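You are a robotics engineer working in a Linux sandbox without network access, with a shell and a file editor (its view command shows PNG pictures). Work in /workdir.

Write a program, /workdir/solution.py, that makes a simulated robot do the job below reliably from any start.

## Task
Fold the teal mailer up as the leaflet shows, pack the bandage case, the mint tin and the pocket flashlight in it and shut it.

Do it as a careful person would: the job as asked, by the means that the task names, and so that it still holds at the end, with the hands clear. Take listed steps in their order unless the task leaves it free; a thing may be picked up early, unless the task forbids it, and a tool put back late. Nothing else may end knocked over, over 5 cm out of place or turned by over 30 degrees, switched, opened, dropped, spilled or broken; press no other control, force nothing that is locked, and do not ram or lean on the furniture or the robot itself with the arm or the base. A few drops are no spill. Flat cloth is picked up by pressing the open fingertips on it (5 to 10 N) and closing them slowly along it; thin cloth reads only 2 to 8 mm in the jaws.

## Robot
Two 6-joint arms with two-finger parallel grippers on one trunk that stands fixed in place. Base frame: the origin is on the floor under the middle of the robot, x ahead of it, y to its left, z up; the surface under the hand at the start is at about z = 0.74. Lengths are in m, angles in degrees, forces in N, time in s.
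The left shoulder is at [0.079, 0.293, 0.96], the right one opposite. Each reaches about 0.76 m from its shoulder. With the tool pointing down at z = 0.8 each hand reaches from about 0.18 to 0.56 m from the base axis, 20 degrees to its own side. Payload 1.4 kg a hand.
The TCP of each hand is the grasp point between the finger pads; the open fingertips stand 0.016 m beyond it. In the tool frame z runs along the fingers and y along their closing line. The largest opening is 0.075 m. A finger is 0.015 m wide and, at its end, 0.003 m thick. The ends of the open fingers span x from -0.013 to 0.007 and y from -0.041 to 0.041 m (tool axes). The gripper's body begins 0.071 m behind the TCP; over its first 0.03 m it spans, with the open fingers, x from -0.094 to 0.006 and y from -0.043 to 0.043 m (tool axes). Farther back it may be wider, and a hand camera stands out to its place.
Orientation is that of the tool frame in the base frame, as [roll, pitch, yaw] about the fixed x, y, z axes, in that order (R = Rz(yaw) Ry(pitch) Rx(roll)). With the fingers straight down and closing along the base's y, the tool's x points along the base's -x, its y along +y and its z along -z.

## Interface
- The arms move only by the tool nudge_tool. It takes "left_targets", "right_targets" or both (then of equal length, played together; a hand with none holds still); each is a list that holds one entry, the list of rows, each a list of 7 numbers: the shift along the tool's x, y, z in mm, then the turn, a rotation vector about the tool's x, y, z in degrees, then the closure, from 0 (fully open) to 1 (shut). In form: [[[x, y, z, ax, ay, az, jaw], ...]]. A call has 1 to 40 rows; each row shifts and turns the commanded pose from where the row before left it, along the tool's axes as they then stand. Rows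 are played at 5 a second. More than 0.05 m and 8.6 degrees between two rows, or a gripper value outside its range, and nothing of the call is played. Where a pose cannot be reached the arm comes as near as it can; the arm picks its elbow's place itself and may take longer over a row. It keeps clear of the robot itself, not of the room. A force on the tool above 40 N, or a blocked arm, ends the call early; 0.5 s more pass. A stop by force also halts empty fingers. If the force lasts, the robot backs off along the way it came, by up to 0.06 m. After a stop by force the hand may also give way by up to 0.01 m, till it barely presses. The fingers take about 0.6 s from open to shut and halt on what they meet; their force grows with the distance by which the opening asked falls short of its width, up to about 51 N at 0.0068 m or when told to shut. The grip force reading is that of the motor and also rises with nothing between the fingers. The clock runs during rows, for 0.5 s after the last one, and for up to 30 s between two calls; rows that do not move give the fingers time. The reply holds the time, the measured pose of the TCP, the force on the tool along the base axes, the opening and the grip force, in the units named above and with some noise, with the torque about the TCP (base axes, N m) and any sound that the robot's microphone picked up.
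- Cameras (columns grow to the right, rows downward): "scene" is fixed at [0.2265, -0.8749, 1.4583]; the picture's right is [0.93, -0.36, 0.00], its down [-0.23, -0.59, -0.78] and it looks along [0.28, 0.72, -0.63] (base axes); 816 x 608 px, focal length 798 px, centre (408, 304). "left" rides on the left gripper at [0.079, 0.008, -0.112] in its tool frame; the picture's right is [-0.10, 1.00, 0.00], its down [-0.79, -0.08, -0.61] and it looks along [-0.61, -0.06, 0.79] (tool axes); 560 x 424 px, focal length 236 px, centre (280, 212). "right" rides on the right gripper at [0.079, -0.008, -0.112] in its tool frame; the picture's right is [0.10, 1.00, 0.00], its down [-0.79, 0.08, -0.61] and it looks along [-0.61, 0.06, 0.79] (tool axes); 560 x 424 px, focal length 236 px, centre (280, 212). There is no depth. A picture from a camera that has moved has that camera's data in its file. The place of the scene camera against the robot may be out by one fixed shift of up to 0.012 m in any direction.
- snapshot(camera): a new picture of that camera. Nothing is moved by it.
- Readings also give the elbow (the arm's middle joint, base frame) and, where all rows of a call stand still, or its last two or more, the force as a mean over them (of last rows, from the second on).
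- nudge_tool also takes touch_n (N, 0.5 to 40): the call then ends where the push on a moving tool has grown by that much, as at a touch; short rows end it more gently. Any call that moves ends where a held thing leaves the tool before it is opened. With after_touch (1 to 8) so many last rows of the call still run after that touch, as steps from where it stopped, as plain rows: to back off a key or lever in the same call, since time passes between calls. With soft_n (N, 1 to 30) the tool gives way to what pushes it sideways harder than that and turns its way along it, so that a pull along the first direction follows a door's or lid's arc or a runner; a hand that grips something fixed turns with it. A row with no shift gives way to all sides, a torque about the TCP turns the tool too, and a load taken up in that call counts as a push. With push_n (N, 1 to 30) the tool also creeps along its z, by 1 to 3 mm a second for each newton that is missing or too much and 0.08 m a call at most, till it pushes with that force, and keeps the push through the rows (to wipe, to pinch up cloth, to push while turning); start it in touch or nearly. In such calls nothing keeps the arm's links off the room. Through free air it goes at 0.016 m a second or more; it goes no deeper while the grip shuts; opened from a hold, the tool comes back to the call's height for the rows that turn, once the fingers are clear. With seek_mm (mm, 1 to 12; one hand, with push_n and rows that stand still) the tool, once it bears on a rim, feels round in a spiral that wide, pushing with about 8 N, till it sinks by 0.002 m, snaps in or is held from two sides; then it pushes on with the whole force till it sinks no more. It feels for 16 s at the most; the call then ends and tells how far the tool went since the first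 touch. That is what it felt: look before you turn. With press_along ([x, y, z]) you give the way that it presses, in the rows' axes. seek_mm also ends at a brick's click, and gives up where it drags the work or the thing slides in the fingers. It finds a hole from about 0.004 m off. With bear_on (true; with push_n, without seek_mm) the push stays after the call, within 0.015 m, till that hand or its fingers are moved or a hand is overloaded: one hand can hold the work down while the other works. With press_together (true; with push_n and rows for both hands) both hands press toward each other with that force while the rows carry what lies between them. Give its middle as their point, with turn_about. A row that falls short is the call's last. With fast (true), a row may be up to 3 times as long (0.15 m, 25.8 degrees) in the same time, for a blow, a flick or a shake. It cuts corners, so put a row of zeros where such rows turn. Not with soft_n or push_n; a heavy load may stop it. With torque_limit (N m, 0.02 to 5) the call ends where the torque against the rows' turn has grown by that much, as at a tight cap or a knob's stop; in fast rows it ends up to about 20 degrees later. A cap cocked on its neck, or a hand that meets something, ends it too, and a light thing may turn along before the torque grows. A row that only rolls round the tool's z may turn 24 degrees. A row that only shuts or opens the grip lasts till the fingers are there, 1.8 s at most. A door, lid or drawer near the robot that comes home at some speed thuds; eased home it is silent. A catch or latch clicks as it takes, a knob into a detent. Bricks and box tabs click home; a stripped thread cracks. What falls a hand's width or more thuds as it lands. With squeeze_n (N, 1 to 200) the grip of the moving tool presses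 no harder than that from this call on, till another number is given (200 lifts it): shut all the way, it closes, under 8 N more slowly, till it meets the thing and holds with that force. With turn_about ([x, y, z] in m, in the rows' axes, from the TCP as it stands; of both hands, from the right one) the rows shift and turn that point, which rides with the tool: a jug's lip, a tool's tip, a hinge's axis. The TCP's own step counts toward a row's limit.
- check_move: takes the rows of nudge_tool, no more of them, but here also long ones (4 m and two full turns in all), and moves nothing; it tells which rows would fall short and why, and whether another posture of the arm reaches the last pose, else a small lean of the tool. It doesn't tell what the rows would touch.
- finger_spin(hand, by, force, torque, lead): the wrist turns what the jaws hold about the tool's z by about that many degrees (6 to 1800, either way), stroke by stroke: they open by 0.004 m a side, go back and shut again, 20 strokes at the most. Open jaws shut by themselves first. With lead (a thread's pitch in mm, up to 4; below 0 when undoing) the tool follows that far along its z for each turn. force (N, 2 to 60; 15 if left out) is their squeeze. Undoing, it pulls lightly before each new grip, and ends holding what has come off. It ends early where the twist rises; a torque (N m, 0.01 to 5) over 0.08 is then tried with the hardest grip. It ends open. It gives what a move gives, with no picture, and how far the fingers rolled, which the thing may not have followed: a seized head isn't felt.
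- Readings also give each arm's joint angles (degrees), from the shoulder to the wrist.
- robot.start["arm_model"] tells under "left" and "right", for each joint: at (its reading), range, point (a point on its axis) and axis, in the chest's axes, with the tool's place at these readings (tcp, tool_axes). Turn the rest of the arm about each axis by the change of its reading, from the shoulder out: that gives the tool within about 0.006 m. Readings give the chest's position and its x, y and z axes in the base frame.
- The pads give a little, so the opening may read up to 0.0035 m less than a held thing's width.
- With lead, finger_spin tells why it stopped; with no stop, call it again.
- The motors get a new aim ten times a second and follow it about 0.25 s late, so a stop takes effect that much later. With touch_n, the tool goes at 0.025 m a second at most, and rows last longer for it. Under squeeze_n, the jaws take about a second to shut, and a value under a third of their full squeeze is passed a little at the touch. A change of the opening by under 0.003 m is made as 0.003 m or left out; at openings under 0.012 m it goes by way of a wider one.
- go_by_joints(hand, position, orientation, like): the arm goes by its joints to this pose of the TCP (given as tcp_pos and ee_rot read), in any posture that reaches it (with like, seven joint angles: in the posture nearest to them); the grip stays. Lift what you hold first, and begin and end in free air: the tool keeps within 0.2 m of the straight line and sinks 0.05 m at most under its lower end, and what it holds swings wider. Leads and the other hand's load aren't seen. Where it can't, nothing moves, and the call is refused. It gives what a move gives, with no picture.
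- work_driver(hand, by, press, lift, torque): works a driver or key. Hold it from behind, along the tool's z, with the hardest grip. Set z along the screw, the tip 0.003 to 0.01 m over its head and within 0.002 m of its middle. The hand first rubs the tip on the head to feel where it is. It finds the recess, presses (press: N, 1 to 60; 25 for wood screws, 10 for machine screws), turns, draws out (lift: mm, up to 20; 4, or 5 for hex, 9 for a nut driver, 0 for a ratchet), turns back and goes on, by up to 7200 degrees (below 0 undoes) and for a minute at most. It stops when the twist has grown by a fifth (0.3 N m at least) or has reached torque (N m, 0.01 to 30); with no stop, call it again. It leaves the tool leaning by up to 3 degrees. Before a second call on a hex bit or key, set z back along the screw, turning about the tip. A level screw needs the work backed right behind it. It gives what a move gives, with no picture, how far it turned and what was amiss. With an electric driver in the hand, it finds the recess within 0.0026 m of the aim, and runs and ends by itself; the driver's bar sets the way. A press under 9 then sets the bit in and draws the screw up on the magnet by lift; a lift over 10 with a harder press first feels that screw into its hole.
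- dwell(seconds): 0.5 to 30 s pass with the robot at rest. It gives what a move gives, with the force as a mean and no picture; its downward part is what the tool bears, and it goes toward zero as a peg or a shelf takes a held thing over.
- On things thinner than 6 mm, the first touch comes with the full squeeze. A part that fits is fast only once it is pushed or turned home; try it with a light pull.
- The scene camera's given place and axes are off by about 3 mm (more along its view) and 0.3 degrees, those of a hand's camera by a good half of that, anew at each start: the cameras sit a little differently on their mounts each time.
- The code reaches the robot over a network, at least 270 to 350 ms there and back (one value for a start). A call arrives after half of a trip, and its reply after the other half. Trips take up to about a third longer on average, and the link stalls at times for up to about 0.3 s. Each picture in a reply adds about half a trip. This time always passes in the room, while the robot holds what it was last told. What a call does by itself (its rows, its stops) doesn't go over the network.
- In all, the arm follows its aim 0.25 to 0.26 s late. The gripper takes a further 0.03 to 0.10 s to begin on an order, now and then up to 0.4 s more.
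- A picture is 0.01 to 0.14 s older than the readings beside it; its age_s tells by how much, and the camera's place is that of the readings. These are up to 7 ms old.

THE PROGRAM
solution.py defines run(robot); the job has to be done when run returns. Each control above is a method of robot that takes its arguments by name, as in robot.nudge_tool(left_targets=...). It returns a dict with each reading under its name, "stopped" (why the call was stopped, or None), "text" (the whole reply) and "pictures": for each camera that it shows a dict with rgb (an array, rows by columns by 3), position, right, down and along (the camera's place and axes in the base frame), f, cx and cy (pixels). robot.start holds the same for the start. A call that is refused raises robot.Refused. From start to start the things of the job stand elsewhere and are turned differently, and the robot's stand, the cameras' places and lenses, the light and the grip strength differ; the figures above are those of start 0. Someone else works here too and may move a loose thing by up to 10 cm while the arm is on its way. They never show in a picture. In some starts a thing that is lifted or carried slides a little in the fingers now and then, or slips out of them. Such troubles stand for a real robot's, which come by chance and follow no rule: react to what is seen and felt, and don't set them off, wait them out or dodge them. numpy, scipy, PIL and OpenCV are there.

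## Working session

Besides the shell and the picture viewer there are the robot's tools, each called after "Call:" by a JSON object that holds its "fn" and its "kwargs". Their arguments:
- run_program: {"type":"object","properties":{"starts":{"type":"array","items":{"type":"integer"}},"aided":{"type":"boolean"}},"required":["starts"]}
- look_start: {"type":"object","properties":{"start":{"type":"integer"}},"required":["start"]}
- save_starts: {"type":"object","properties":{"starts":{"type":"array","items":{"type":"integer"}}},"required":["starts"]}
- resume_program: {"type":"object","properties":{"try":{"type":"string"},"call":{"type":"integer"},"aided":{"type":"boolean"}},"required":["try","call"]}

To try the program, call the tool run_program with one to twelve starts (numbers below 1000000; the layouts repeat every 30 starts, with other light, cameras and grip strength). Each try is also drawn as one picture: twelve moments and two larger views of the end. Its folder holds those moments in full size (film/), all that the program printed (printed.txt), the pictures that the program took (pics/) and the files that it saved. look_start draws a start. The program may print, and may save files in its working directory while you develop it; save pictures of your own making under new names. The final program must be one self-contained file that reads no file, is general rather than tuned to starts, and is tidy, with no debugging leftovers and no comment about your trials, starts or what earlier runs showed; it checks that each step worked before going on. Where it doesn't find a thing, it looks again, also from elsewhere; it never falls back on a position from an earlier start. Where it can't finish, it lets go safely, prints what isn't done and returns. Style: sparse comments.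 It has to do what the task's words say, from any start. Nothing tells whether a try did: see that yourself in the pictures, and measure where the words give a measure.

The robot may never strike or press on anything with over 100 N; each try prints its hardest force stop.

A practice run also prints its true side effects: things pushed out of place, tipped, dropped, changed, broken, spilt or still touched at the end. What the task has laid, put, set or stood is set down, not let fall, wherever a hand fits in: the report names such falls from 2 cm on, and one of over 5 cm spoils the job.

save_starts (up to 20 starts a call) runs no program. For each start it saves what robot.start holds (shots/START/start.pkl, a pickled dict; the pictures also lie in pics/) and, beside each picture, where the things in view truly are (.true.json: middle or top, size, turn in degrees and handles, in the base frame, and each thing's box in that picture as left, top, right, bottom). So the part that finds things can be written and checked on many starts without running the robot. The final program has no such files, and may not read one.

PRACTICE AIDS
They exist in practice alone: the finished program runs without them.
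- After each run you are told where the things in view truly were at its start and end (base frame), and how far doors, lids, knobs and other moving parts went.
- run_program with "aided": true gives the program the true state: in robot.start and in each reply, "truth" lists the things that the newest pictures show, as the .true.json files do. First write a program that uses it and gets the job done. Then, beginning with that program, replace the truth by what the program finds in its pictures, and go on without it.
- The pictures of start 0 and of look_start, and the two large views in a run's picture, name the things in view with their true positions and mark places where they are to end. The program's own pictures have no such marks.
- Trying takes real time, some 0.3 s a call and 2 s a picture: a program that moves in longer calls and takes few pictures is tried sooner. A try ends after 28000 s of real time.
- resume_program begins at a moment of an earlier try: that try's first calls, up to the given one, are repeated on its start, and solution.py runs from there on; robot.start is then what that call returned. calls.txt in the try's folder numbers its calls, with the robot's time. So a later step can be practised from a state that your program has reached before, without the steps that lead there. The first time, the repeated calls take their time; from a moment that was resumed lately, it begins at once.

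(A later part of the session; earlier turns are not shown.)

```bash
cd /workdir; sed -n 175,310p src/d_fold.py
```

```text
        return come,rise,[between(V(99,73+3*(a<200))+ray(a)*r-ray(a+90)*3,V(104.5,z),(-3,-F)) for a,r,z,F in inside]
    def roll_side(s,h):
        high,near=s.roll_way(h)[0][:2];s.move({h:[s.goal(h).but(UP*50),high]},step=40);s.anchor(h);s.move({h:[near]},step=40);s.glance(h);come,rise,inside=s.roll_way(h)
        s.move({h:come[2:]},step=20)
        s.follow(h,rise,step=12,tolerance=12)
        s.follow(h,inside,limit=38,step=12,squeeze_n=6);s.log('  in',s.lag(h),s.opening(h),s.ang())
    def on_roll(s,h,gap,F=0): return s.at(h,(100,-36,79+2*(F==0)),lean(40),(0,1,0),1-gap/75,F=-F*UP,depth=-71)
    def seat(s,h):
        """Pinch the rolled wall, ease the grip so that the tabs stay over their slots, and press with the palm."""
        def P(gap,F=0): return s.on_roll(h,gap,F)
        def press(gap,reading,hold):
            s.move({h:[P(gap,norm(s.goal(h).F)+np.clip(reading-s.force(h)[2],-4,5))]},hold=hold);s.log('  press',reading,norm(s.goal(h).F),s.tab(h))
        s.move({h:[P(0).but(UP*11)]},hold=3,squeeze_n=9)
        for F in(14,19,24):
            s.move({h:[P(0,F)]},hold=3);s.log('  pinched',F,s.tip_in_box(h),s.tab(h))
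            if s.opening(h)<10: break
        if not 6<s.opening(h)<13: raise Trouble('the side is not rolled in')
        for gap in(9.5,9.8,9.2,10.1)*4:
            s.move({h:[P(13)]},hold=1,squeeze_n=25);s.move({h:[P(gap)]},hold=2);s.log('  gap',gap,s.tab(h))
            if s.last[h+'_gripper_force']>32: continue
            s.move({h:[P(gap,25)]},hold=6)
            for reading in(28,31,34):
                if s.clicks<2: press(gap,reading,10)
            press(14,31,8)
            if s.clicks>=2: return press(14,33,8)
    def leave_wall(s,h):
        now=s.goal(h).slack();s.held.pop(h,None);free=now.but(jaw=.55)
        return [now,now,free,free,free.but(Rz(s.box()[2])@V(0,-.15,1)*(TABLE+125-free.p[2]))]
    def close_side(s,h):
        s.clicks=0
        for _ in range(3):
            try:
                s.roll_side(h)
                if h=='right': s.hold_back(90)
                s.check('rolled');s.seat(h)
            except Trouble as trouble: s.log('TROUBLE',str(trouble)[:50],s.ang())
            if s.clicks>=2: break
            s.back_off(h)
            if h=='right': s.hold_back(85)
            for crease,rest in(('outer',42),('top',8),('inner',68)): s.doubt(f'{h} {crease}',10,rest)
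            s.park(h);s.glance(h,h+' outer',h+' inner')
        else: raise Trouble(f'the {h} side would not close')
        s.held[h]=s.on_roll(h,0,11);s.move({h:[s.held[h]]},squeeze_n=25);s.doubt('front',1.5,89)
        for crease in('outer','top','inner','front ear','back ear'): s.doubt(f'{h} {crease}',1,90)
    def close_sides(s):
        s.raise_back();s.check('raised');s.close_side('right');s.turn_ear_in('left');s.check('right');s.close_side('left')
        s.move({h:[s.goal(h).but(jaw=.55)]*2+[goal.but(jaw=.55) for goal in s.leave_wall(h)[2:]] for h in HANDS})
        s.doubt('back',1,89.5);s.doubt('front',1,89.5);s.doubt('box',(4,4,2))
    def on_wall(s,h,jaw=1,up=0,F=(0,0,0)): return s.at(h,(100,-27,56+up),lean(42),(0,1,0),jaw,F=F)
    def take_wall(s,h):
        s.move({h:[s.on_wall(h,.5,110),s.on_wall(h,.5,60)]},step=45);s.glance(h)
        s.move({h:[s.on_wall(h,.5,35),s.on_wall(h,.5)]});s.settle(h,2.5);s.move({h:[s.on_wall(h)]},hold=2,squeeze_n=40);s.log('  wall',s.opening(h),s.lag(h),s.ang())
        if not 5<s.opening(h)<16: raise Trouble('missed the side wall')
    def carry(s,h,target):
        """Slide the box by the wall that the hand holds."""
        start=s.box();shift=-s.off(target);pull=V(*shift[:2],0)@Rz(start[2]);pull*=V(SIDE[h],1,1)*2/(norm(pull)+5);way=[]
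        for u in np.linspace(0,1,5): s.x[AT['box']]=start+shift*u;way.append(s.on_wall(h,F=pull*(u<1)))
        s.move({h:way},step=20,turn=4,hold=1);s.doubt('box',(6,6,3));s.look('scene',h)
        s.held[h]=s.on_wall(h,F=-10*UP);s.move({h:[s.held[h]]})
    def lid_angle(s): return s.angle('lid')+s.angle('back')-90
    def wing_way(s,h):
        """A level hand pushes the wing round and pinches it flat against the lid."""
        Y=61.5-53*sind(s.lid_angle())
        def P(x,y,gap,F=(0,0),z=125): return s.at(h,(x,y,z),(-cosd(20),0,-sind(20)),UP,1-gap/75,(0,-1,0),(*F,0))
        def behind(b):
            normal,load,ahead=ray(90-b),min(1,b/15),max(0,cosd(b));p=V(92.2,Y-9*load*ahead)+45*ray(-b)+normal*(1.3+3*ahead)
            return P(*p,np.interp(b,(0,60),(12,55)) if b<110 else Y+np.interp(b,(110,140),(8,1.3))-p[1],-normal*V(3,3*(b<100))*load)
        come=[P(180,Y+22,12,z=180),P(155,Y+22,12),P(137,Y+16,12),behind(0)]
        leave=[behind(150),behind(135),P(72,Y-45,56),P(150,Y-45,56),P(175,Y-45,56,z=190)]
        return come,[behind(b) for b in range(15,166,15)]+[P(48,Y-3.7,0)],leave
    def fold_wing(s,h):
        g=OTHER[h];s.take_wall(g);s.carry(g,WING_POSE[h])
        s.move({h:[s.goal(h).but(UP*30),s.wing_way(h)[0][0]]},step=45);s.glance(h);come,push,leave=s.wing_way(h)
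        s.move({h:come[1:]});s.follow(h,push[:8],step=15)
        s.work(h,push[8:],hold=3,step=15,squeeze_n=30);s.log('  flat',s.opening(h),s.ang());s.work(h,leave);s.doubt(h+' wing',4,92);s.doubt('lid',4)
        s.park(h);s.move({g:s.leave_wall(g)})
    def backed(s,h,step):
        """While one hand does a step, the other's fingertips stand behind the box so that it can't slide away."""
        g=OTHER[h]
        def P(x,gap,z,F=0): return s.at(g,(x,67.5+gap,z),lean(0,45),F=-F*UP)
        s.move({g:[P(190,20,130),P(150,16,60)]},step=45);s.glance(g);s.move({g:[P(65,14,16),P(65,4,9)]});s.settle(g,2)
        s.move({g:[P(65,3,z) for z in(5,2,0)]+[P(65,3,0,6)]},hold=1);s.log('  stop',s.tip_in_box(g),s.force(g),s.ang())
        way=[P(65,3,0),P(65,8,10),P(100,16,25),P(190,20,130)]
        try: step(h)
        finally: s.move({g:way})
    def crease_tuck(s,h):
        """Pinch the tuck and swing it forward; then the upper finger pushes it on, toward the lid's crease."""
        def P(lid,tuck,jaw=1,out=0,tilt=None,load=0,finger=None):
            along=swung(lid+tuck if tilt is None else tilt);tip=lid_corner(lid)+44*swung(lid+tuck)+out*along
            return s.at(h,(35,*tip),(0,*-along),(-1,0,0),jaw,finger,V(0,1.2,-4.4)*load)
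        def near(out): return P(s.lid_angle(),s.angle('tuck'),.3,out,max(30,s.lid_angle()+s.angle('tuck')))
        s.move({h:[s.goal(h).but(UP*40),near(50).but(Rz(s.box()[2])@V(130*SIDE[h],-60,0)),near(50)]},step=45);s.glance(h,'lid')
        s.move({h:[near(25),near(0)]});s.settle(h,2.5)
        lid,tuck=s.lid_angle(),s.angle('tuck');bend=max(0,30-lid-tuck);start=V(lid+.2*bend,tuck+.8*bend)
        s.move({h:[P(*start,.75),P(*start)]},hold=3,squeeze_n=200);s.log('  pinch',s.opening(h),s.ang())
        if not 1<s.opening(h)<4.5: raise Trouble('missed the tuck')
        s.move({h:[P(*a,load=min(.7,i/4)) for i,a in enumerate(np.linspace(start,(4,82),7))]},hold=1,turn=6);s.log('  swung',s.lag(h),s.opening(h),s.ang())
        def push(tuck,load=1,jaw=.45,out=0): return P(4,tuck,jaw,out,84,load,UP)
        s.move({h:[push(82,.9,.85),push(84,1,.7),push(90)]},hold=1);s.log('  open',s.lag(h),s.ang())
        s.follow(h,[push(tuck) for tuck in(97,104,110,116)],step=12)
        s.move({h:[push(105,.6),push(80,.2),push(50,0),push(50,0,out=50)]},step=15);s.doubt('tuck',6,58);s.doubt('lid',5,0);s.doubt('box',(4,4,2))
    def on_lid(s,h,p,tilt,gap,F=(0,0),finger=-1): return s.at(h,(10,*p),lean(tilt),(-1,0,0),1-gap/75,(0,finger,0),(0,*F))
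    def take_lid(s,h):
        """One finger bends the tuck under and brings the lid forward; the other closes lightly on the lid."""
        def P(lid,tuck,gap=75,load=0,off=0):
            p=on_tuck(lid,tuck,off);F=np.linalg.solve([(-z,y) for y,z in(p-lid_corner(lid),p-HINGE)],(200,170))
            return s.on_lid(h,p,np.interp(p[1],(150,205),(14,30)),gap,F*load)
        def above(off): return P(s.lid_angle(),s.angle('tuck'),off=off)
        s.come_over(h,lambda:above(45));lid,tuck=s.lid_angle(),s.angle('tuck');end=max(26,lid);s.move({h:[above(45),above(8)]})
        s.follow(h,[P(lid+(end-lid)*u*u,tuck+(112-tuck)*u,np.interp(u,(.7,1),(75,54)),u**.7) for u in np.arange(1,7)/6],step=12,tolerance=5)
        s.move({h:[P(end,112,44,.6).but(jaw=1)]},hold=5,squeeze_n=4);s.log('  lid',s.tip_in_box(h),s.opening(h),s.ang());s.doubt('tuck',5,60)
        if not 28<s.opening(h)<53: raise Trouble('missed the lid')
        return end
    def come_over(s,h,goal):
        s.move({h:[goal().but(Rz(s.box()[2])@V(150*SIDE[h],-40,0)),goal()]},step=45);s.glance(h,'lid')
    def at_lid(s,h,lid,F=0,tilt=14,gap=75,r=95,up=0): return s.on_lid(h,HINGE+r*swung(lid-1)+V(0,up),tilt,gap,(0,-F),1)
    def tuck_in(s,h):
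        """Swing the lid down and let the tuck out against the inside of the front wall."""
        first=s.take_lid(h);r=norm(on_tuck(26,112)+(s.opening(h)+44)/2*ray(14)-HINGE)
        for lid in(a for a in(36,46,54,59,63,67,71) if a>first):
            s.move({h:[s.at_lid(h,lid,2.5,lid-12,s.opening(h),r).but(jaw=1)]},turn=5);s.log('  down',s.lag(h),s.opening(h),s.ang())
            if s.opening(h)<15 and lid<59: raise Trouble('the lid slipped')
            if s.opening(h)<25 or heading(s.tip_in_box(h)[1:]-HINGE)>154.5: break
        gap=s.opening(h);s.move({h:[s.at_lid(h,67,3,tilt,gap+more,r) for tilt,more in((44,4),(32,8),(16,14))]},turn=5,squeeze_n=20);s.log('  out',s.tip_in_box(h),s.lag(h),s.opening(h),s.ang())
    def shut_lid(s,h):
        """Hold the lid down while its crease relaxes, and take it for ajar until the pictures show it shut."""
        s.pressed=False
        if s.lid_angle()<58: s.tuck_in(h)
        else: s.come_over(h,lambda:s.at_lid(h,66,up=50));s.move({h:[s.at_lid(h,66,up=15),s.at_lid(h,66)]},step=10)
        s.move({h:[s.at_lid(h,lid,F) for lid,F in((70,4),(80,6),(90,8),(90,12))]},step=6,hold=4);s.log('  home',s.tip_in_box(h),s.force(h),s.ang())
        s.pressed=s.tip_in_box(h)[2]<75;s.call('dwell',seconds=20)
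        s.move({h:[s.at_lid(h,90,F) for F in(9,6,4,2,0)]+[s.at_lid(h,90,up=up) for up in(2,4,7,11,18,80)]});s.doubt('lid',8,80);s.doubt('tuck',1,99);s.doubt('box',(5,5,3))
    def glance(s,h,*creases):
        before=s.box();s.look('scene',h,creases=creases)
        if s.held and norm((s.box()-before)*V(1,1,2))>30: raise Trouble('the box has moved')
```

```bash
cd /workdir; cat src/f_job.py; sed -n '/CK.*right/,$p' runs/135_start95/log.txt | cut -c1-200
```

```text
FOOTPRINT=np.c_[np.vstack([edge[0][::3] for edge in EDGES.values()]),np.zeros(sum(len(edge[0][::3]) for edge in EDGES.values()))]
SIDE_WORK=np.array([(x*side,y,z) for side in(-1,1) for x,y,z in((245,92,0),(262,178,70),(205,178,70),(338,5,0),(355,100,70),(295,5,0),(205,92,0))])
FRONT_WORK=np.array([(35,-170,0),(35,-215,0)])
PRESS_POINTS={'left outer':[(-140,0)],'right outer':[(140,0)],'front':[(0,-100),(60,-100),(-60,-100)],'lid':[(0,180)],
    **{f'{h} {name}':[(side*x,y)] for h,side in SIDE.items() for name,x,y in(('back ear',125,95),('front ear',125,-95),('wing',120,195))}}
class Job(Packer):
    def survey(s):
        """Find the blank, the leaflet and the items."""
        s.items={};s.packed=set();start=s.x.copy(),s.P.copy()
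        for place in((300,290,0),(330,200,25),(300,380,-10),(260,330,60)):
            s.x,s.P=(part.copy() for part in start);s.move({h:[s.lookout(h,*place)] for h in HANDS},step=45);views=[s.view(name) for name in CAMERAS]
            pose,scores=seek(views,'card',blank_shape(),(420,0,0),(260,320,180),(20,20,8));s.doubt('box',(8,8,3),pose);s.log('blank',pose,scores*100)
            if scores.max()<.4: continue
            s.refine(views,(30,20,12,8,5,3,3))
            s.leaflet,scores=seek(views,'print',leaflet_shape(),(720,-200,-90),(324,324,50),(12,12,5));s.log('leaflet',s.leaflet,scores*100);s.show(views)
            if scores.max()>.4 and s.stray(views)<.1: break
        else: raise Trouble('cannot find the mailer and its leaflet')
        s.edge=table_edge(views);s.locate_leaflet();s.hunt(list(ITEMS),views)
    def locate_leaflet(s):
        middle=posed((140,40,0),s.leaflet);h='left' if middle[1]>0 else 'right';tip=V(350,-150*SIDE[h],TABLE+230);ahead=level(heading(middle-tip))
        s.move({h:[aim(tip,ahead*.6-UP,ahead,0)]},step=45)
        fits=[seek([view],'print',leaflet_shape(),s.leaflet,(96,96,16),(8,8,4)) for view in s.look('scene',h)]
        s.leaflet=max(fits,key=lambda fit:fit[1][0])[0];s.log('leaflet',*[x for fit in fits for x in(fit[0],fit[1]*100)])
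    def choose_poses(s):
        """Where the front wall is folded and where the rest: near the middle, but clear of the leaflet."""
        def best(poses,ideal,shape):
            return min(poses,key=lambda p:norm((p-ideal)*V(1,1,5))+8*max(0,26-s.leaflet_gap(posed(shape,p))))
        x=max(420,s.edge+153);s.front_pose=best(grid([x],range(0,151,10),range(-96,-73,2)),V(x,0,-90),FOOTPRINT)
        s.side_pose=best(grid(range(355,386,10),range(0,111,10),(-94,-90,-86)),V(385,0,-90),np.vstack([FOOTPRINT,SIDE_WORK]));s.log('poses',s.edge,s.front_pose,s.side_pose)
    def route(s,start,target):
        """Poses from start to target, bowed so that the blank keeps off the leaflet and within reach."""
        shift=V(*(target-start)[:2],wrap(target[2]-start[2]));u=np.linspace(0,1,max(5,int(abs(shift[2])/7)))[:,None]
        def cost(route):
            gaps=np.array([s.leaflet_gap(posed(FOOTPRINT,pose)) for pose in route])
            return np.sum(np.maximum(0,24-gaps)**2+np.maximum(0,abs(route[:,0]-400)-60)**2/9)/len(route)
        routes=[(start+shift*u+V(*bow,0)*np.sin(np.pi*u),norm(bow)) for bow in grid(range(-120,61,20),range(-60,121,20))]
        return min(routes,key=lambda pair:cost(pair[0])+pair[1]/8)[0]
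    def press_point(s,h,tip,F=(0,0,0)):
        out=tip-s.chain[h].points[0];tilt=np.interp(norm(out[:2]),(430,570),(0,.65))
        return aim(tip,level(heading(out))*tilt+V(0,.17*SIDE[h],-1),level(20*SIDE[h]),F=F)
    def stroke(s,route):
        """Both hands press on the blank and slide it along a part of a route."""
        panels=frames(s.angles());points=[(*p,CARD) for name,spots in PRESS_POINTS.items() for p in spots if panels[name][0][2,2]>cosd(12)]
        tracks=np.array([posed(points,pose) for pose in route]).swapaxes(0,1)
        def margin(pair):
            left,right=tracks[list(pair)];reach=max(np.hypot(*(t-s.chain[h].points[0])[:,:2].T).max() for h,t in zip(HANDS,(left,right)))
            return min((left-right)[:,1].min()-170,min(left[:,0].min(),right[:,0].min())-s.edge-25,570-reach,40)+10*(pair==(0,1))
        pair=max(np.ndindex(len(points),len(points)),key=margin);s.log('  stroke',pair,margin(pair),route[0],route[-1]);tracks=dict(zip(HANDS,tracks[list(pair)]))
        before=s.box();s.move({h:[s.goal(h).but(UP*max(0,TABLE+110-s.goal(h).p[2])),s.press_point(h,t[0]+UP*90)] for h,t in tracks.items()},step=45);s.look(*HANDS)
        if norm(s.box()-before)>15: return
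        s.move({h:[s.press_point(h,t[0]+UP*up) for up in(20,10,4,0)]+[s.press_point(h,t[0],-5*UP)] for h,t in tracks.items()},step=20)
        s.move({h:[s.press_point(h,tip,3.3*v/(norm(v)+.5)-5*UP) for tip,v in zip(t,np.gradient(t,axis=0))] for h,t in tracks.items()},step=15,turn=4)
        s.log('  slid',*[s.lag(h) for h in HANDS]);s.move({h:[s.press_point(h,t[-1]+UP*up) for up in(0,20,90)] for h,t in tracks.items()},step=20)
        s.doubt('box',(10,10,4),route[-1]);s.look(*CAMERAS)
    def drag(s,target,tolerance=(7,9,3)):
        for _ in range(14):
            if (abs(s.off(target))<tolerance).all(): return
            route=s.route(s.box(),target);turn=abs(route[-1,2]-route[0,2])
            s.stroke(route[:int(np.ceil(len(route)/np.ceil(turn/45+.01)))])
        raise Trouble('cannot slide the blank into place')
    def busy(s):
        """Points of the table that the blank or the fingers will pass over."""
        poses=[*s.route(s.box(),s.front_pose),*s.route(s.front_pose,s.side_pose)]
        wings=[(side*155+70*cosd(a),61+70*sind(a),0) for side in(-1,1) for a in range(0,360,30)]
        places=[posed(FOOTPRINT[::2],pose) for pose in poses]+[posed(FRONT_WORK,s.front_pose),posed(np.vstack([SIDE_WORK[SIDE_WORK[:,2]==0],wings]),s.side_pose)]
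        return np.vstack(places)
    def in_the_way(s,item,busy):
        return nearest(item_points(item,s.items[item])*V(1,1,0),busy*V(1,1,0))<20 or s.best_grip(s.hand_for(item),item,True,7) is None
    def withdraw(s):
        """The working hand leaves first, then the one that holds the card down."""
        for h in sorted(HANDS,key=lambda h:h in s.held):
            with suppress(Trouble): s.back_off(h)
    def achieve(s,what,step,done,creases=(),tries=3):
        """Do a step, look at the result, and do it again until it shows."""
        for _ in range(tries):
            if done(): return
            s.check(what)
            try: step()
            except Trouble as trouble: s.log('TROUBLE',str(trouble)[:50],s.ang());s.withdraw()
            s.park();s.views=s.look(*CAMERAS,creases=creases)
        if not done(): raise Trouble(f'could not {what}')
    def clear_table(s):
        busy=s.busy()
        for item in sorted(ITEMS,key=lambda item:s.items[item][0]):
            def step():
                try: s.shift(item,busy)
                except Trouble: s.withdraw();s.hunt([item]);raise
            s.achieve(f'move the {item} aside',step,lambda:not s.in_the_way(item,busy),tries=5)
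    def fold_at(s,pose,creases,step,least,watch=(),tries=4):
        def placed_step(): s.drag(pose,(12,14,5) if pose is s.front_pose else (22,22,7));step()
        s.achieve(f'fold the {creases[0]}',placed_step,lambda:sum(map(s.angle,creases))>least,(*creases,*watch),tries)
    def erect(s):
        s.drag(s.side_pose,(22,22,7));s.check('erect');s.close_sides();s.park();s.look(*CAMERAS)
    def pack_item(s,item):
        def step():
            try:
                if s.best_grip(s.hand_for(item),item,True): s.pack(item)
                else: s.shift(item,posed(grid(range(-200,201,20),range(-80,141,20),[0]),s.box()))
            except Trouble as trouble:
                s.log('TROUBLE',str(trouble)[:50]);s.withdraw();h=s.look_inside(item)
                if not h: return s.hunt([item])
                s.packed.remove(item)
                try: s.straighten(h,item)
                except Trouble as trouble: s.log('TROUBLE',str(trouble)[:50]);s.withdraw()
                if not s.look_inside(item): s.hunt([item])
        s.achieve(f'pack the {item}',step,lambda:item in s.packed,tries=7)
    def steps(s):
        yield 'find the things',s.survey
        yield 'choose a place to work',s.choose_poses
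        yield 'clear the place',s.clear_table
        yield 'place the blank',lambda:s.achieve('place the blank',lambda:s.drag(s.front_pose),lambda:(abs(s.off(s.front_pose))<(7,9,3)).all())
        yield 'fold the front wall',lambda:s.fold_at(s.front_pose,['front'],s.fold_front,85,[h+' front ear' for h in HANDS],7)
        yield 'shift the blank',lambda:s.achieve('shift the blank',lambda:s.drag(s.side_pose),lambda:(abs(s.off(s.side_pose))<(7,9,3)).all())
        for h in HANDS: yield f'fold the {h} front ear',lambda:s.fold_at(s.side_pose,[h+' front ear'],lambda:s.fold_front_ear(h),72)
        for h in HANDS: yield f'fold the {h} back ear',lambda:s.fold_at(s.side_pose,[h+' back ear'],lambda:s.fold_back_ear(h),72)
        for h in HANDS: yield f'curl the {h} side',lambda:s.fold_at(s.side_pose,[h+' inner',h+' top'],lambda:s.curl_side(h),11)
        yield 'close the sides',s.erect
        for item in SLOTS: yield f'pack the {item}',lambda:s.pack_item(item)
        for h in WING_POSE: yield f'fold the {h} wing',lambda:s.achieve(f'fold the {h} wing',lambda:s.fold_wing(h),lambda:s.angle(h+' wing')>75,(h+' wing',))
        yield 'fold the tuck',lambda:s.achieve('fold the tuck',lambda:s.backed('right',s.crease_tuck),lambda:s.angle('tuck')>42,['lid'])
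        yield 'shut the lid',lambda:s.achieve('shut the lid',lambda:s.backed('right',s.shut_lid),lambda:s.pressed and s.angle('lid')>84.5,['lid'],4)
def run(robot):
    job=Job(robot);steps=job.steps()
    for name,step in steps:
        try: step()
        except Trouble as trouble:
            job.withdraw();print(f'Stopped: {trouble}. Not done:',', '.join([name]+[later for later,_ in steps]));return
    print('The mailer is folded, packed and shut.')
CK 147 fold the right front ear 284s
look 151 glance 0.0% (358,-1,-91)  | T-7,+4,+1
  pinched 2.2 | T-8,+4,+1 FW=88 RFE=11
  swept 2.5 | T-5,+4,+4 FW=84 RFE=164
look 161 achieve 0.0% (360,-1,-88) rfe=90 | T-7,+4,+1 FW=89 RFE=93
== fold the left back ear 161 cpu16
CK 161 fold the left back ear 330s
look 165 glance 0.0% (360,-1,-88)  | T-7,+4,+1
  push (-3,1) | T-7,+4,+1
  lift (0,59) | T-7,+4,+1 LBE=59
look 173 glance 0.0% (360,-1,-88) lbe=26 | T-7,+4,+1 LBE=27
look 176 glance 0.0% (360,-1,-88)  | T-7,+4,+1
  under (35,64) (4,1,4) | T-7,+4,+1 LBE=66
  flat (36,165) | T-7,+4,+1 LBE=172
look 186 achieve 0.0% (360,-1,-88) lbe=99 | T-7,+4,+1 LBE=98
== fold the right back ear 186 cpu18
CK 186 fold the right back ear 373s
look 190 glance 0.0% (361,-1,-88)  | T-8,+4,+1
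  push (-4,1) | T-8,+4,+1
  lift (0,62) | T-8,+4,+1 RBE=60
look 198 glance 0.0% (361,-1,-88) rbe=27 | T-8,+4,+1 RBE=28
look 201 glance 0.2% (361,-1,-88)  | T-8,+4,+1
  under (34,67) (5,-2,4) | T-8,+4,+1 RBE=66
  flat (37,166) | T-8,+4,+1 RBE=172
look 211 achieve 0.0% (361,-1,-88) rbe=99 | T-8,+4,+1 RBE=98
== curl the left side 211 cpu19
CK 211 fold the left inner 416s
look 215 glance 0.0% (361,-2,-88)  | T-8,+5,+1
  push (4,1) | T-8,+5,+1
  lift (-2,70) | T-8,+5,+1 LIW=62 LWT=10
look 223 glance 0.0% (361,-2,-88) li=27 | T-8,+5,+1 LIW=28 LWT=-0
look 228 achieve 0.0% (361,-2,-88)  | T-8,+5,+1
== curl the right side 228 cpu20
CK 228 fold the right inner 446s
look 232 glance 0.2% (361,-1,-88)  | T-8,+4,+1
  push (-1,1) | T-8,+4,+1
  lift (-2,70) | T-8,+4,+1 RIW=59 RWT=10
look 239 glance 0.0% (361,-1,-88) ri=25 | T-8,+4,+1 RIW=27 RWT=-1
look 244 achieve 0.0% (361,-2,-88)  | T-8,+5,+1
== close the sides 244 cpu21
CK 244 erect 474s
look 247 glance 0.1% (361,-2,-88)  | T-8,+5,+1
  pinch (0,-1,2) 2.2 | T-8,+4,+1 LBE=100
  swung (5,-3,2) | T-10,+5,+1 BW=50 LBE=76
look 255 glance 0.0% (360,-2,-88) back=49 lbe=76 | T-9,+5,+1
  pinch (2,1,4) 2.2 | T-9,+5,+1 RBE=100
  swung (5,1,3) | T-12,+5,-0 BW=92
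look 264 glance 0.2% (357,-2,-89) back=91 | T-9,+5,+1
  pinch (-1,-1,1) 2.2 | T-9,+5,+1
CK 271 raised 520s
look 275 glance 0.0% (400,19,-90) back=83 | T-9,+6,+2 BW=85
  follow (189,18,40) (-1,-0,-3) 18.0 | T-10,+7,+1 RBE=97 RIW=48 ROW=12 RWT=9
  follow (167,17,72) (0,1,-1) 37.1 | T-10,+7,+1 ROW=37
  follow (129,14,94) (2,4,2) 55.8 | T-11,+7,-0 RIW=39 ROW=66 RWT=6
  follow (86,14,99) (-2,4,6) 62.6 | T-11,+8,-0 ROW=90
  follow (55,19,103) (1,-1,-2) 62.6 | T-11,+8,-0 RIW=57 RWT=13
  follow (47,0,51) (2,18,14) 59.8 | T-12,+8,-1 LBE=79 RIW=112
  follow (44,2,54) (5,16,12) 59.4 | T-12,+8,-1 RWT=9
  follow (50,11,55) (-1,7,10) 56.5 | T-9,+7,+1
  follow (61,8,35) (3,10,7) 40.0 | T-9,+7,+1 LLW=-3 RBE=91 RIW=136
  follow (64,11,34) (-0,7,8) 40.0 | T-9,+7,+1
  follow (63,11,34) (0,7,8) 40.3 | T-9,+7,+1
  follow (75,10,28) (9,8,3) 32.8 | T-9,+7,+1 RFE=90 RIW=139 RWT=14
  follow (79,12,27) (5,6,4) 29.5 | T-8,+7,+1 RWT=20
  follow (81,12,26) (3,6,4) 25.6 | T-8,+7,+1 RIW=134 RWT=27
  in (6,-3,4) 25.6 | T-8,+7,+1
CK 291 rolled 552s
  pinched 14 (99,-40,86) tab 96.7,2.7 o90.3 t61 g9.0/10 F2,-4,23 FW89 BW86
STOP 295 row 3 (right hand): the held thing left the tool; the commanded 
STOP 296 row 1 (right hand): the held thing left the tool; the commanded 
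STOP 297 row 2 (right hand): the held thing left the tool; the commanded 
  gap 9.5 tab 96.9,2.9 o90.4 t59 g9.0/18 F-1,-4,7 FW89 BW90
  press 28 23.5 tab 96.9,1.2 o89.8 t75 g9.7/7 F-1,-4,28 FW89 BW90
  press 31 27.0 tab 96.9,0.8 o89.7 t79 g9.7/8 F-2,-2,30 FW89 BW90
EXTRA 302 heard click, click
  press 34 31.1 tab 96.9,0.5 o89.7 t81 g9.7/8 F-1,-3,33 FW89 BW90
  press 31 29.2 tab 96.9,-0.6 o89.6 t90 g13.7/0 F-2,-4,31 FW89 BW90
  press 33 31.3 tab 96.9,-0.6 o89.6 t90 g13.7/0 F-3,-1,33 FW89 BW90
  ear (2,-0,2) | T-7,+8,+5 BW=88 LBE=97 LFE=97 RIW=90 RWT=91
CK 307 right 592s
  anchor left (0,-0,-0)
look 312 glance 0.0% (400,20,-90) front=89 back=88 lbe=94 rbe=90 ro=90 rt=90 ri=90 | T-7,+7,+5
  follow (-187,18,39) (-1,-0,-2) 17.3 | T-6,+7,+5 t1 LIW=44 LOW=13 LWT=7
  follow (-168,18,70) (1,-0,1) 36.7 | T-6,+7,+5 t1 LIW=39 LOW=37
  follow (-129,13,94) (-2,5,1) 56.2 | T-6,+7,+5 LOW=65
  follow (-84,17,104) (0,1,1) 63.0 | T-6,+7,+5 LOW=90
  follow (-60,22,102) (3,-4,-1) 63.0 | T-5,+7,+5 LIW=56 LWT=12
  follow (-47,-4,48) (-2,22,18) 59.0 | T-5,+7,+5 LIW=118 LOW=88
  follow (-46,9,55) (-3,9,11) 56.9 | T-4,+6,+4 LBE=93 LFE=94 LIW=121 LOW=85 LWT=5
  follow (-46,12,56) (-3,6,9) 57.2 | T-4,+6,+4
STOP 322 row 3 (left hand): the held thing left the tool; the commanded p
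  follow (-59,15,37) (-5,3,5) 40.3 | T-3,+6,+4 LBE=90 LFE=90 LIW=136 LOW=90 LWT=9
  follow (-59,15,37) (-4,3,5) 40.3 | T-3,+6,+4
  follow (-74,16,32) (-10,2,-1) 30.2 | T-3,+6,+4 LWT=16
  follow (-76,16,31) (-8,2,-0) 26.6 | T-3,+6,+4 LWT=24
  follow (-79,16,29) (-5,2,1) 22.0 | T-3,+6,+4 LIW=131 LWT=34
  in (2,5,1) 22.0 | T-3,+6,+4
CK 327 rolled 626s
STOP 329 row 7 (left hand): the force on the tool passed its limit at 42 
TROUBLE stopped in row 7 (left hand): the force on the too | T-1,+6,+4 LIW=105 LWT=75
  anchor left (1,-0,1)
  scan left inner 67.4 (85) 0.6143894
look 334 glance 0.7% (400,20,-90) lo=54 lt=3 li=85 | T-1,+6,+3 LIW=79 LWT=37
look 338 glance 0.2% (400,20,-90)  | T-1,+6,+3 LOW=52
  follow (-128,17,81) (4,1,-0) 18.0 | T-0,+6,+3 LIW=75 LWT=44
  follow (-117,22,92) (6,-4,-5) 37.1 | T+2,+4,+1 LIW=70 LOW=49 LWT=49
  follow (-88,17,92) (-3,1,2) 56.2 | T+5,+2,-0 LIW=92 LOW=23
  follow (-68,10,91) (-2,8,8) 63.0 | T+5,+2,-0 LBE=99 LFE=99 LIW=104
  follow (-55,20,104) (-2,-2,-3) 63.0 | T+5,+2,-0 LIW=95 LOW=28 LWT=43
  follow (-50,-11,42) (2,29,23) 59.8 | T+4,+3,+1 LIW=123 LWT=54
  follow (-43,17,60) (-6,1,5) 59.0 | T+4,+3,+1 LIW=119 LOW=31
  follow (-45,17,60) (-4,1,5) 59.0 | T+4,+3,+1
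  follow (-66,15,36) (2,3,6) 42.8 | T+4,+3,+1 LIW=123
  follow (-65,14,36) (1,4,6) 42.8 | T+4,+3,+1
  follow (-64,14,36) (0,4,6) 42.8 | T+4,+3,+1
  follow (-74,17,30) (-11,1,-0) 24.5 | T+4,+3,+1 LOW=35
  follow (-81,15,26) (-4,3,4) 21.2 | T+4,+3,+1 LBE=92 LFE=94
  in (3,4,4) 21.2 | T+4,+3,+1
CK 352 rolled 670s
  pinched 14 (-96,-38,81) tab 102.4,6.7 o32.2 t53 g3.2/5 F1,-1,21 FW88 BW91
TROUBLE the side is not rolled in | T+3,+3,+1 BW=91 LBE=89 LFE=90 LIW=127
  scan left inner 68.2 (105) 1.324089
look 358 glance 0.1% (400,20,-90) lo=26 lt=10 li=104 | T+3,+5,+1 LIW=75
look 362 glance 0.0% (400,19,-90) lt=5 | T+2,+6,+2 LWT=35
  follow (-155,16,57) (5,2,4) 18.0 | T+3,+6,+1 LIW=84 LOW=23 LWT=48
  follow (-126,13,78) (-6,5,-0) 36.4 | T+3,+6,+1 LIW=90 LWT=44
  follow (-107,20,91) (1,-2,0) 55.8 | T+3,+6,+1 LIW=93
  follow (-74,18,98) (-1,0,1) 62.6 | T+3,+6,+1 LBE=94 LFE=94 LIW=100
  follow (-56,17,100) (-1,1,1) 62.6 | T+3,+6,+1 LBE=97 LFE=97
  follow (-46,0,50) (-3,18,16) 59.8 | T+2,+6,+2 LIW=108 LOW=14
  follow (-45,15,58) (-4,3,8) 59.8 | T+2,+6,+2 LIW=96
  follow (-45,16,59) (-4,2,7) 59.8 | T+2,+6,+2
  follow (-64,17,37) (0,1,5) 41.4 | T+2,+6,+2 LIW=101 LOW=6
  follow (-78,18,29) (-7,-0,1) 19.8 | T+2,+6,+2 LBE=100 LOW=9
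  in (-0,7,1) 19.8 | T+2,+6,+2
CK 373 rolled 708s
  pinched 14 (-101,-34,82) tab 111.5,48.1 o8.7 t44 g2.9/9 F1,-2,18 FW89 BW91
TROUBLE the side is not rolled in | T+3,+6,+2 LBE=92 LFE=92
  scan left outer 42.0 (10) 1.7682991
  scan left inner 68.0 (115) 1.3641891
  searched 0.0467 0.0 (411,19,-89)
look 379 glance 0.0% (411,19,-89) lo=9 li=115 | T-9,+7,+1 LIW=81
CK 379 GAVE UP 720s
the left side would not close | T-9,+7,+1
```

```bash
cd /workdir; ls runs/135_start95 | head; sed -n '322,331p' runs/135_start95/calls.txt | cut -c1-900; cat src/dbg.py; cat tmp/rs tmp/rx
```

```text
calls.txt
ck_023.pkl
ck_040.pkl
ck_058.pkl
ck_080.pkl
ck_097.pkl
ck_111.pkl
ck_133.pkl
ck_147.pkl
ck_161.pkl
322 618.8 s nudge_tool
323 620.3 s nudge_tool
324 621.5 s nudge_tool
325 623.0 s nudge_tool
326 624.7 s nudge_tool
327 626.5 s nudge_tool
328 628.4 s nudge_tool
329 630.5 s nudge_tool
330 634.0 s nudge_tool
331 638.4 s nudge_tool
import pickle,inspect
class Debug:
    """mixin: logs, truth comparison, checkpoints"""
    T=None
    def __init__(s,robot,ck=None):
        s.calls=0;s.T={};s.fresh={};s.told={};s.said={};s.warned=-1;s.file=open('log.txt','a')
        s.adrift=set()
        if ck: s.__dict__.update(pickle.load(open(ck,'rb')));s.robot=robot;s.last=robot.start;s.truth(robot.start)
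        else: s.truth(robot.start);super().__init__(robot)
    def truth(s,r):
        if r.get('truth') is not None: s.fresh={t['name'].replace('teal mailer ',''):t for t in r['truth']};s.T.update(s.fresh)
    def log(s,*a): print(*['('+','.join(f'{v:.0f}' for v in x.ravel())+')' if isinstance(x,np.ndarray) else float(f'{x:.3g}') if isinstance(x,float) else x for x in a],file=s.file,flush=True)
    def call(s,control,**kw):
        if control=='nudge_tool' and getattr(s,'probe',0): s.probing(kw)
        r=super().call(control,**kw);s.calls+=1;s.truth(r)
        if r.get('stopped'): s.log('STOP',s.calls,r['stopped'][11:75])
        for k,v in r.items():
            if 'left_tcp_pos' in r and k not in('stopped','text','time_s','truth','pictures','arm_model','taken','stops so far') and not k.startswith(('left_','right_','chest','stopped')) and 'joints allow' not in k: s.log('EXTRA',s.calls,k[:60],str(v)[:260])
        return r
    def probing(s,kw):
        hs=[h for h in HANDS if h+'_targets' in kw];hit=None
        for d in(30,20,10):
            t={h+'_targets':[[np.r_[s.cmd[h].pose[1].T@V(0,SIDE[h]*d/len(hs),0),0,0,0,s.goal(h).jaw].round(4).tolist()]+kw[h+'_targets'][0][:39]] for h in hs}
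            r=s.robot.check_move(**t);s.calls+=1;t=' '.join(str(v) for k,v in r.items() if 'short' in k)
            if 'other arm' not in t: break
            hit=d,re.findall(r'row (\d+): the arm would meet the other',t)[:2]
        if hit: s.log('NEAR',s.calls,hit,len(kw[hs[0]+'_targets'][0]),[f.function for f in inspect.stack()[3:6]])
    def move(s,ways,*a,**kw):
        h=list(ways)[0]
        if getattr(s,'slips',0) and kw.get('carrying') and inspect.stack()[1].function=='pack' and len(ways[h])==3:
            u=s.slips.pop(0)
            if u is not None:
                i=int(u);g=ways[h][i].toward(ways[h][min(2,i+1)],u-i);super().move({h:ways[h][:i+1]+[g]},step=25)
                super().move({h:[g.but(jaw=0)]*3+[g]},hold=3);s.log('INJECT slip',u);raise Trouble('the held thing left the tool')
        return super().move(ways,*a,**kw)
    def log_limit(s,h,q,g):
        c=s.chain[h]
        if (c.margin(q)<1 or q[2]<27) and s.warned!=s.calls: s.warned=s.calls;s.log('LIMIT',s.calls,h,q,g.tip())
    def ang(s):
        ab=lambda n:''.join(w[0] for w in n.split()).upper()
        m=s.T.get('teal mailer')
        if not m: return ''
        new={ab(n):t['now'] for n,t in sorted(s.fresh.items()) if 'now' in t and abs(t['now']-s.told.get(ab(n),0))>(.7 if ab(n)=='FW' and 75<t['now']<100 else 2.5)};s.told.update(new)
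        e=V(m['centre'][0]*1000,m['centre'][1]*1000,m['yaw'])-s.box();e[2]=wrap(e[2])
        return "| T{:+.0f},{:+.0f},{:+.0f}".format(*e)+(f" t{m['tilt']}" if m['tilt'] else '')+''.join(f" {k}={v:.0f}" for k,v in new.items())
    def tab(s,h):
        g=lambda n:s.T.get(f'{h} {n}',{}).get('now',0);o,t,i=g('outer wall'),g('wall top'),g('inner wall')
        p=V(103.2,1.25)+71.1*ray(o)+6.8*ray(o+t)+72.9*ray(o+t+i)
        return f'tab {p[0]:.1f},{p[1]:.1f} o{o:.1f} t{t:.0f} g{s.opening(h):.1f}/{s.last[h+"_gripper_force"]:.0f} F'+','.join(f'{v:.0f}' for v in s.force(h)@Rz(s.box()[2])*V(SIDE[h],1,1))+f" FW{s.T.get('front wall',{}).get('now',0):.0f} BW{s.T.get('back wall',{}).get('now',0):.0f}"
    def show(s,views):
        tag=inspect.stack()[2].function;ims=[]
        for v in views:
            im=np.clip(v.image*130,0,255).astype(np.uint8)
            for u in outline(v,s.from_box(v,s.x),s.angles())[2]: cv2.circle(im,tuple(np.round(u*8).astype(int).tolist()),8,(255,0,0),-1,cv2.LINE_AA,3)
            ims.append(cv2.resize(im,None,fx=424/v.h,fy=424/v.h))
        cv2.imwrite(f'v{s.calls:03d}_{tag}.png',np.hstack(ims)[...,::-1])
        ab=lambda n:''.join(w[0] for w in n.split()) if ' ' in n else n
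        new={k:v for k,v in s.angles().items() if abs(v-s.said.get(k,0))>2.5};s.said.update(new)
        s.log('look',s.calls,tag,f'{s.stray(views)*100:.1f}%',s.box(),' '.join(f'{ab(k)}={v:.0f}' for k,v in new.items()),s.ang())
    def check(s,name):
        d={k:v for k,v in s.__dict__.items() if k not in('robot','file','last') and not callable(v)}
        pickle.dump(d,open(f'ck_{s.calls:03d}.pkl','wb'));s.log('CK',s.calls,name,f"{s.last['time_s']:.0f}s")
    def item_error(s,item,pose):
        t=s.fresh.get(item)
        if t is None or pose is None: return ''
        e=V(t['centre'][0]*1000,t['centre'][1]*1000,t['yaw'])-pose;e[2]=wrap(e[2],180)
        return 'T{:+.0f},{:+.0f},{:+.0f} z{:.0f}'.format(*e,t['centre'][2]*1000-748)+(f" tilt{t['tilt']}" if t['tilt'] else '')
    def peek(s,*names):
        if not getattr(s,'peeking',0): return
        views=[s.view(n) for n in names];ims=[cv2.resize(np.clip(v.image*130,0,255).astype(np.uint8),None,fx=424/v.h,fy=424/v.h) for v in views]
        cv2.imwrite(f'p{s.calls:03d}.png',np.hstack(ims)[...,::-1]);s.log('peek',s.calls,*[x for h in names if h in HANDS for x in(s.tip_in_box(h),s.force(h),s.opening(h))],s.ang())
#!/bin/bash
# [PRE='python stmts on s'] rs run call first [last]  -> solution.py that resumes; rs alone -> whole run
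cd /workdir; python3 tmp/build.py
if [ -z "$1" ]; then a="Dev(robot)";b="${2:+None,'$2'}"; else d=$(ls -d /workdir/runs/$1*|tail -1); a="Dev(robot,'$d/ck_$(printf %03d $2).pkl')";b="'$3'${4:+,'$4'}"; fi
printf "import sys; sys.path.insert(0,'/workdir/dev')\nfrom sol import *\ndef run(robot):\n    s=$a\n    ${PRE:-pass}\n    s.go($b)\n" > solution.py
#!/bin/bash
# rx run call 'python stmts on s' -> solution.py that resumes and runs the statements
cd /workdir; python3 tmp/build.py; d=$(ls -d /workdir/runs/$1*|tail -1)
cat > solution.py <<F
import sys,traceback; sys.path.insert(0,'/workdir/dev')
from sol import *
def run(robot):
    s=Dev(robot,'$d/ck_$(printf %03d $2).pkl')
    try:
        $3
    except Exception: s.log(traceback.format_exc()[-400:])
    s.check('END')
F
```

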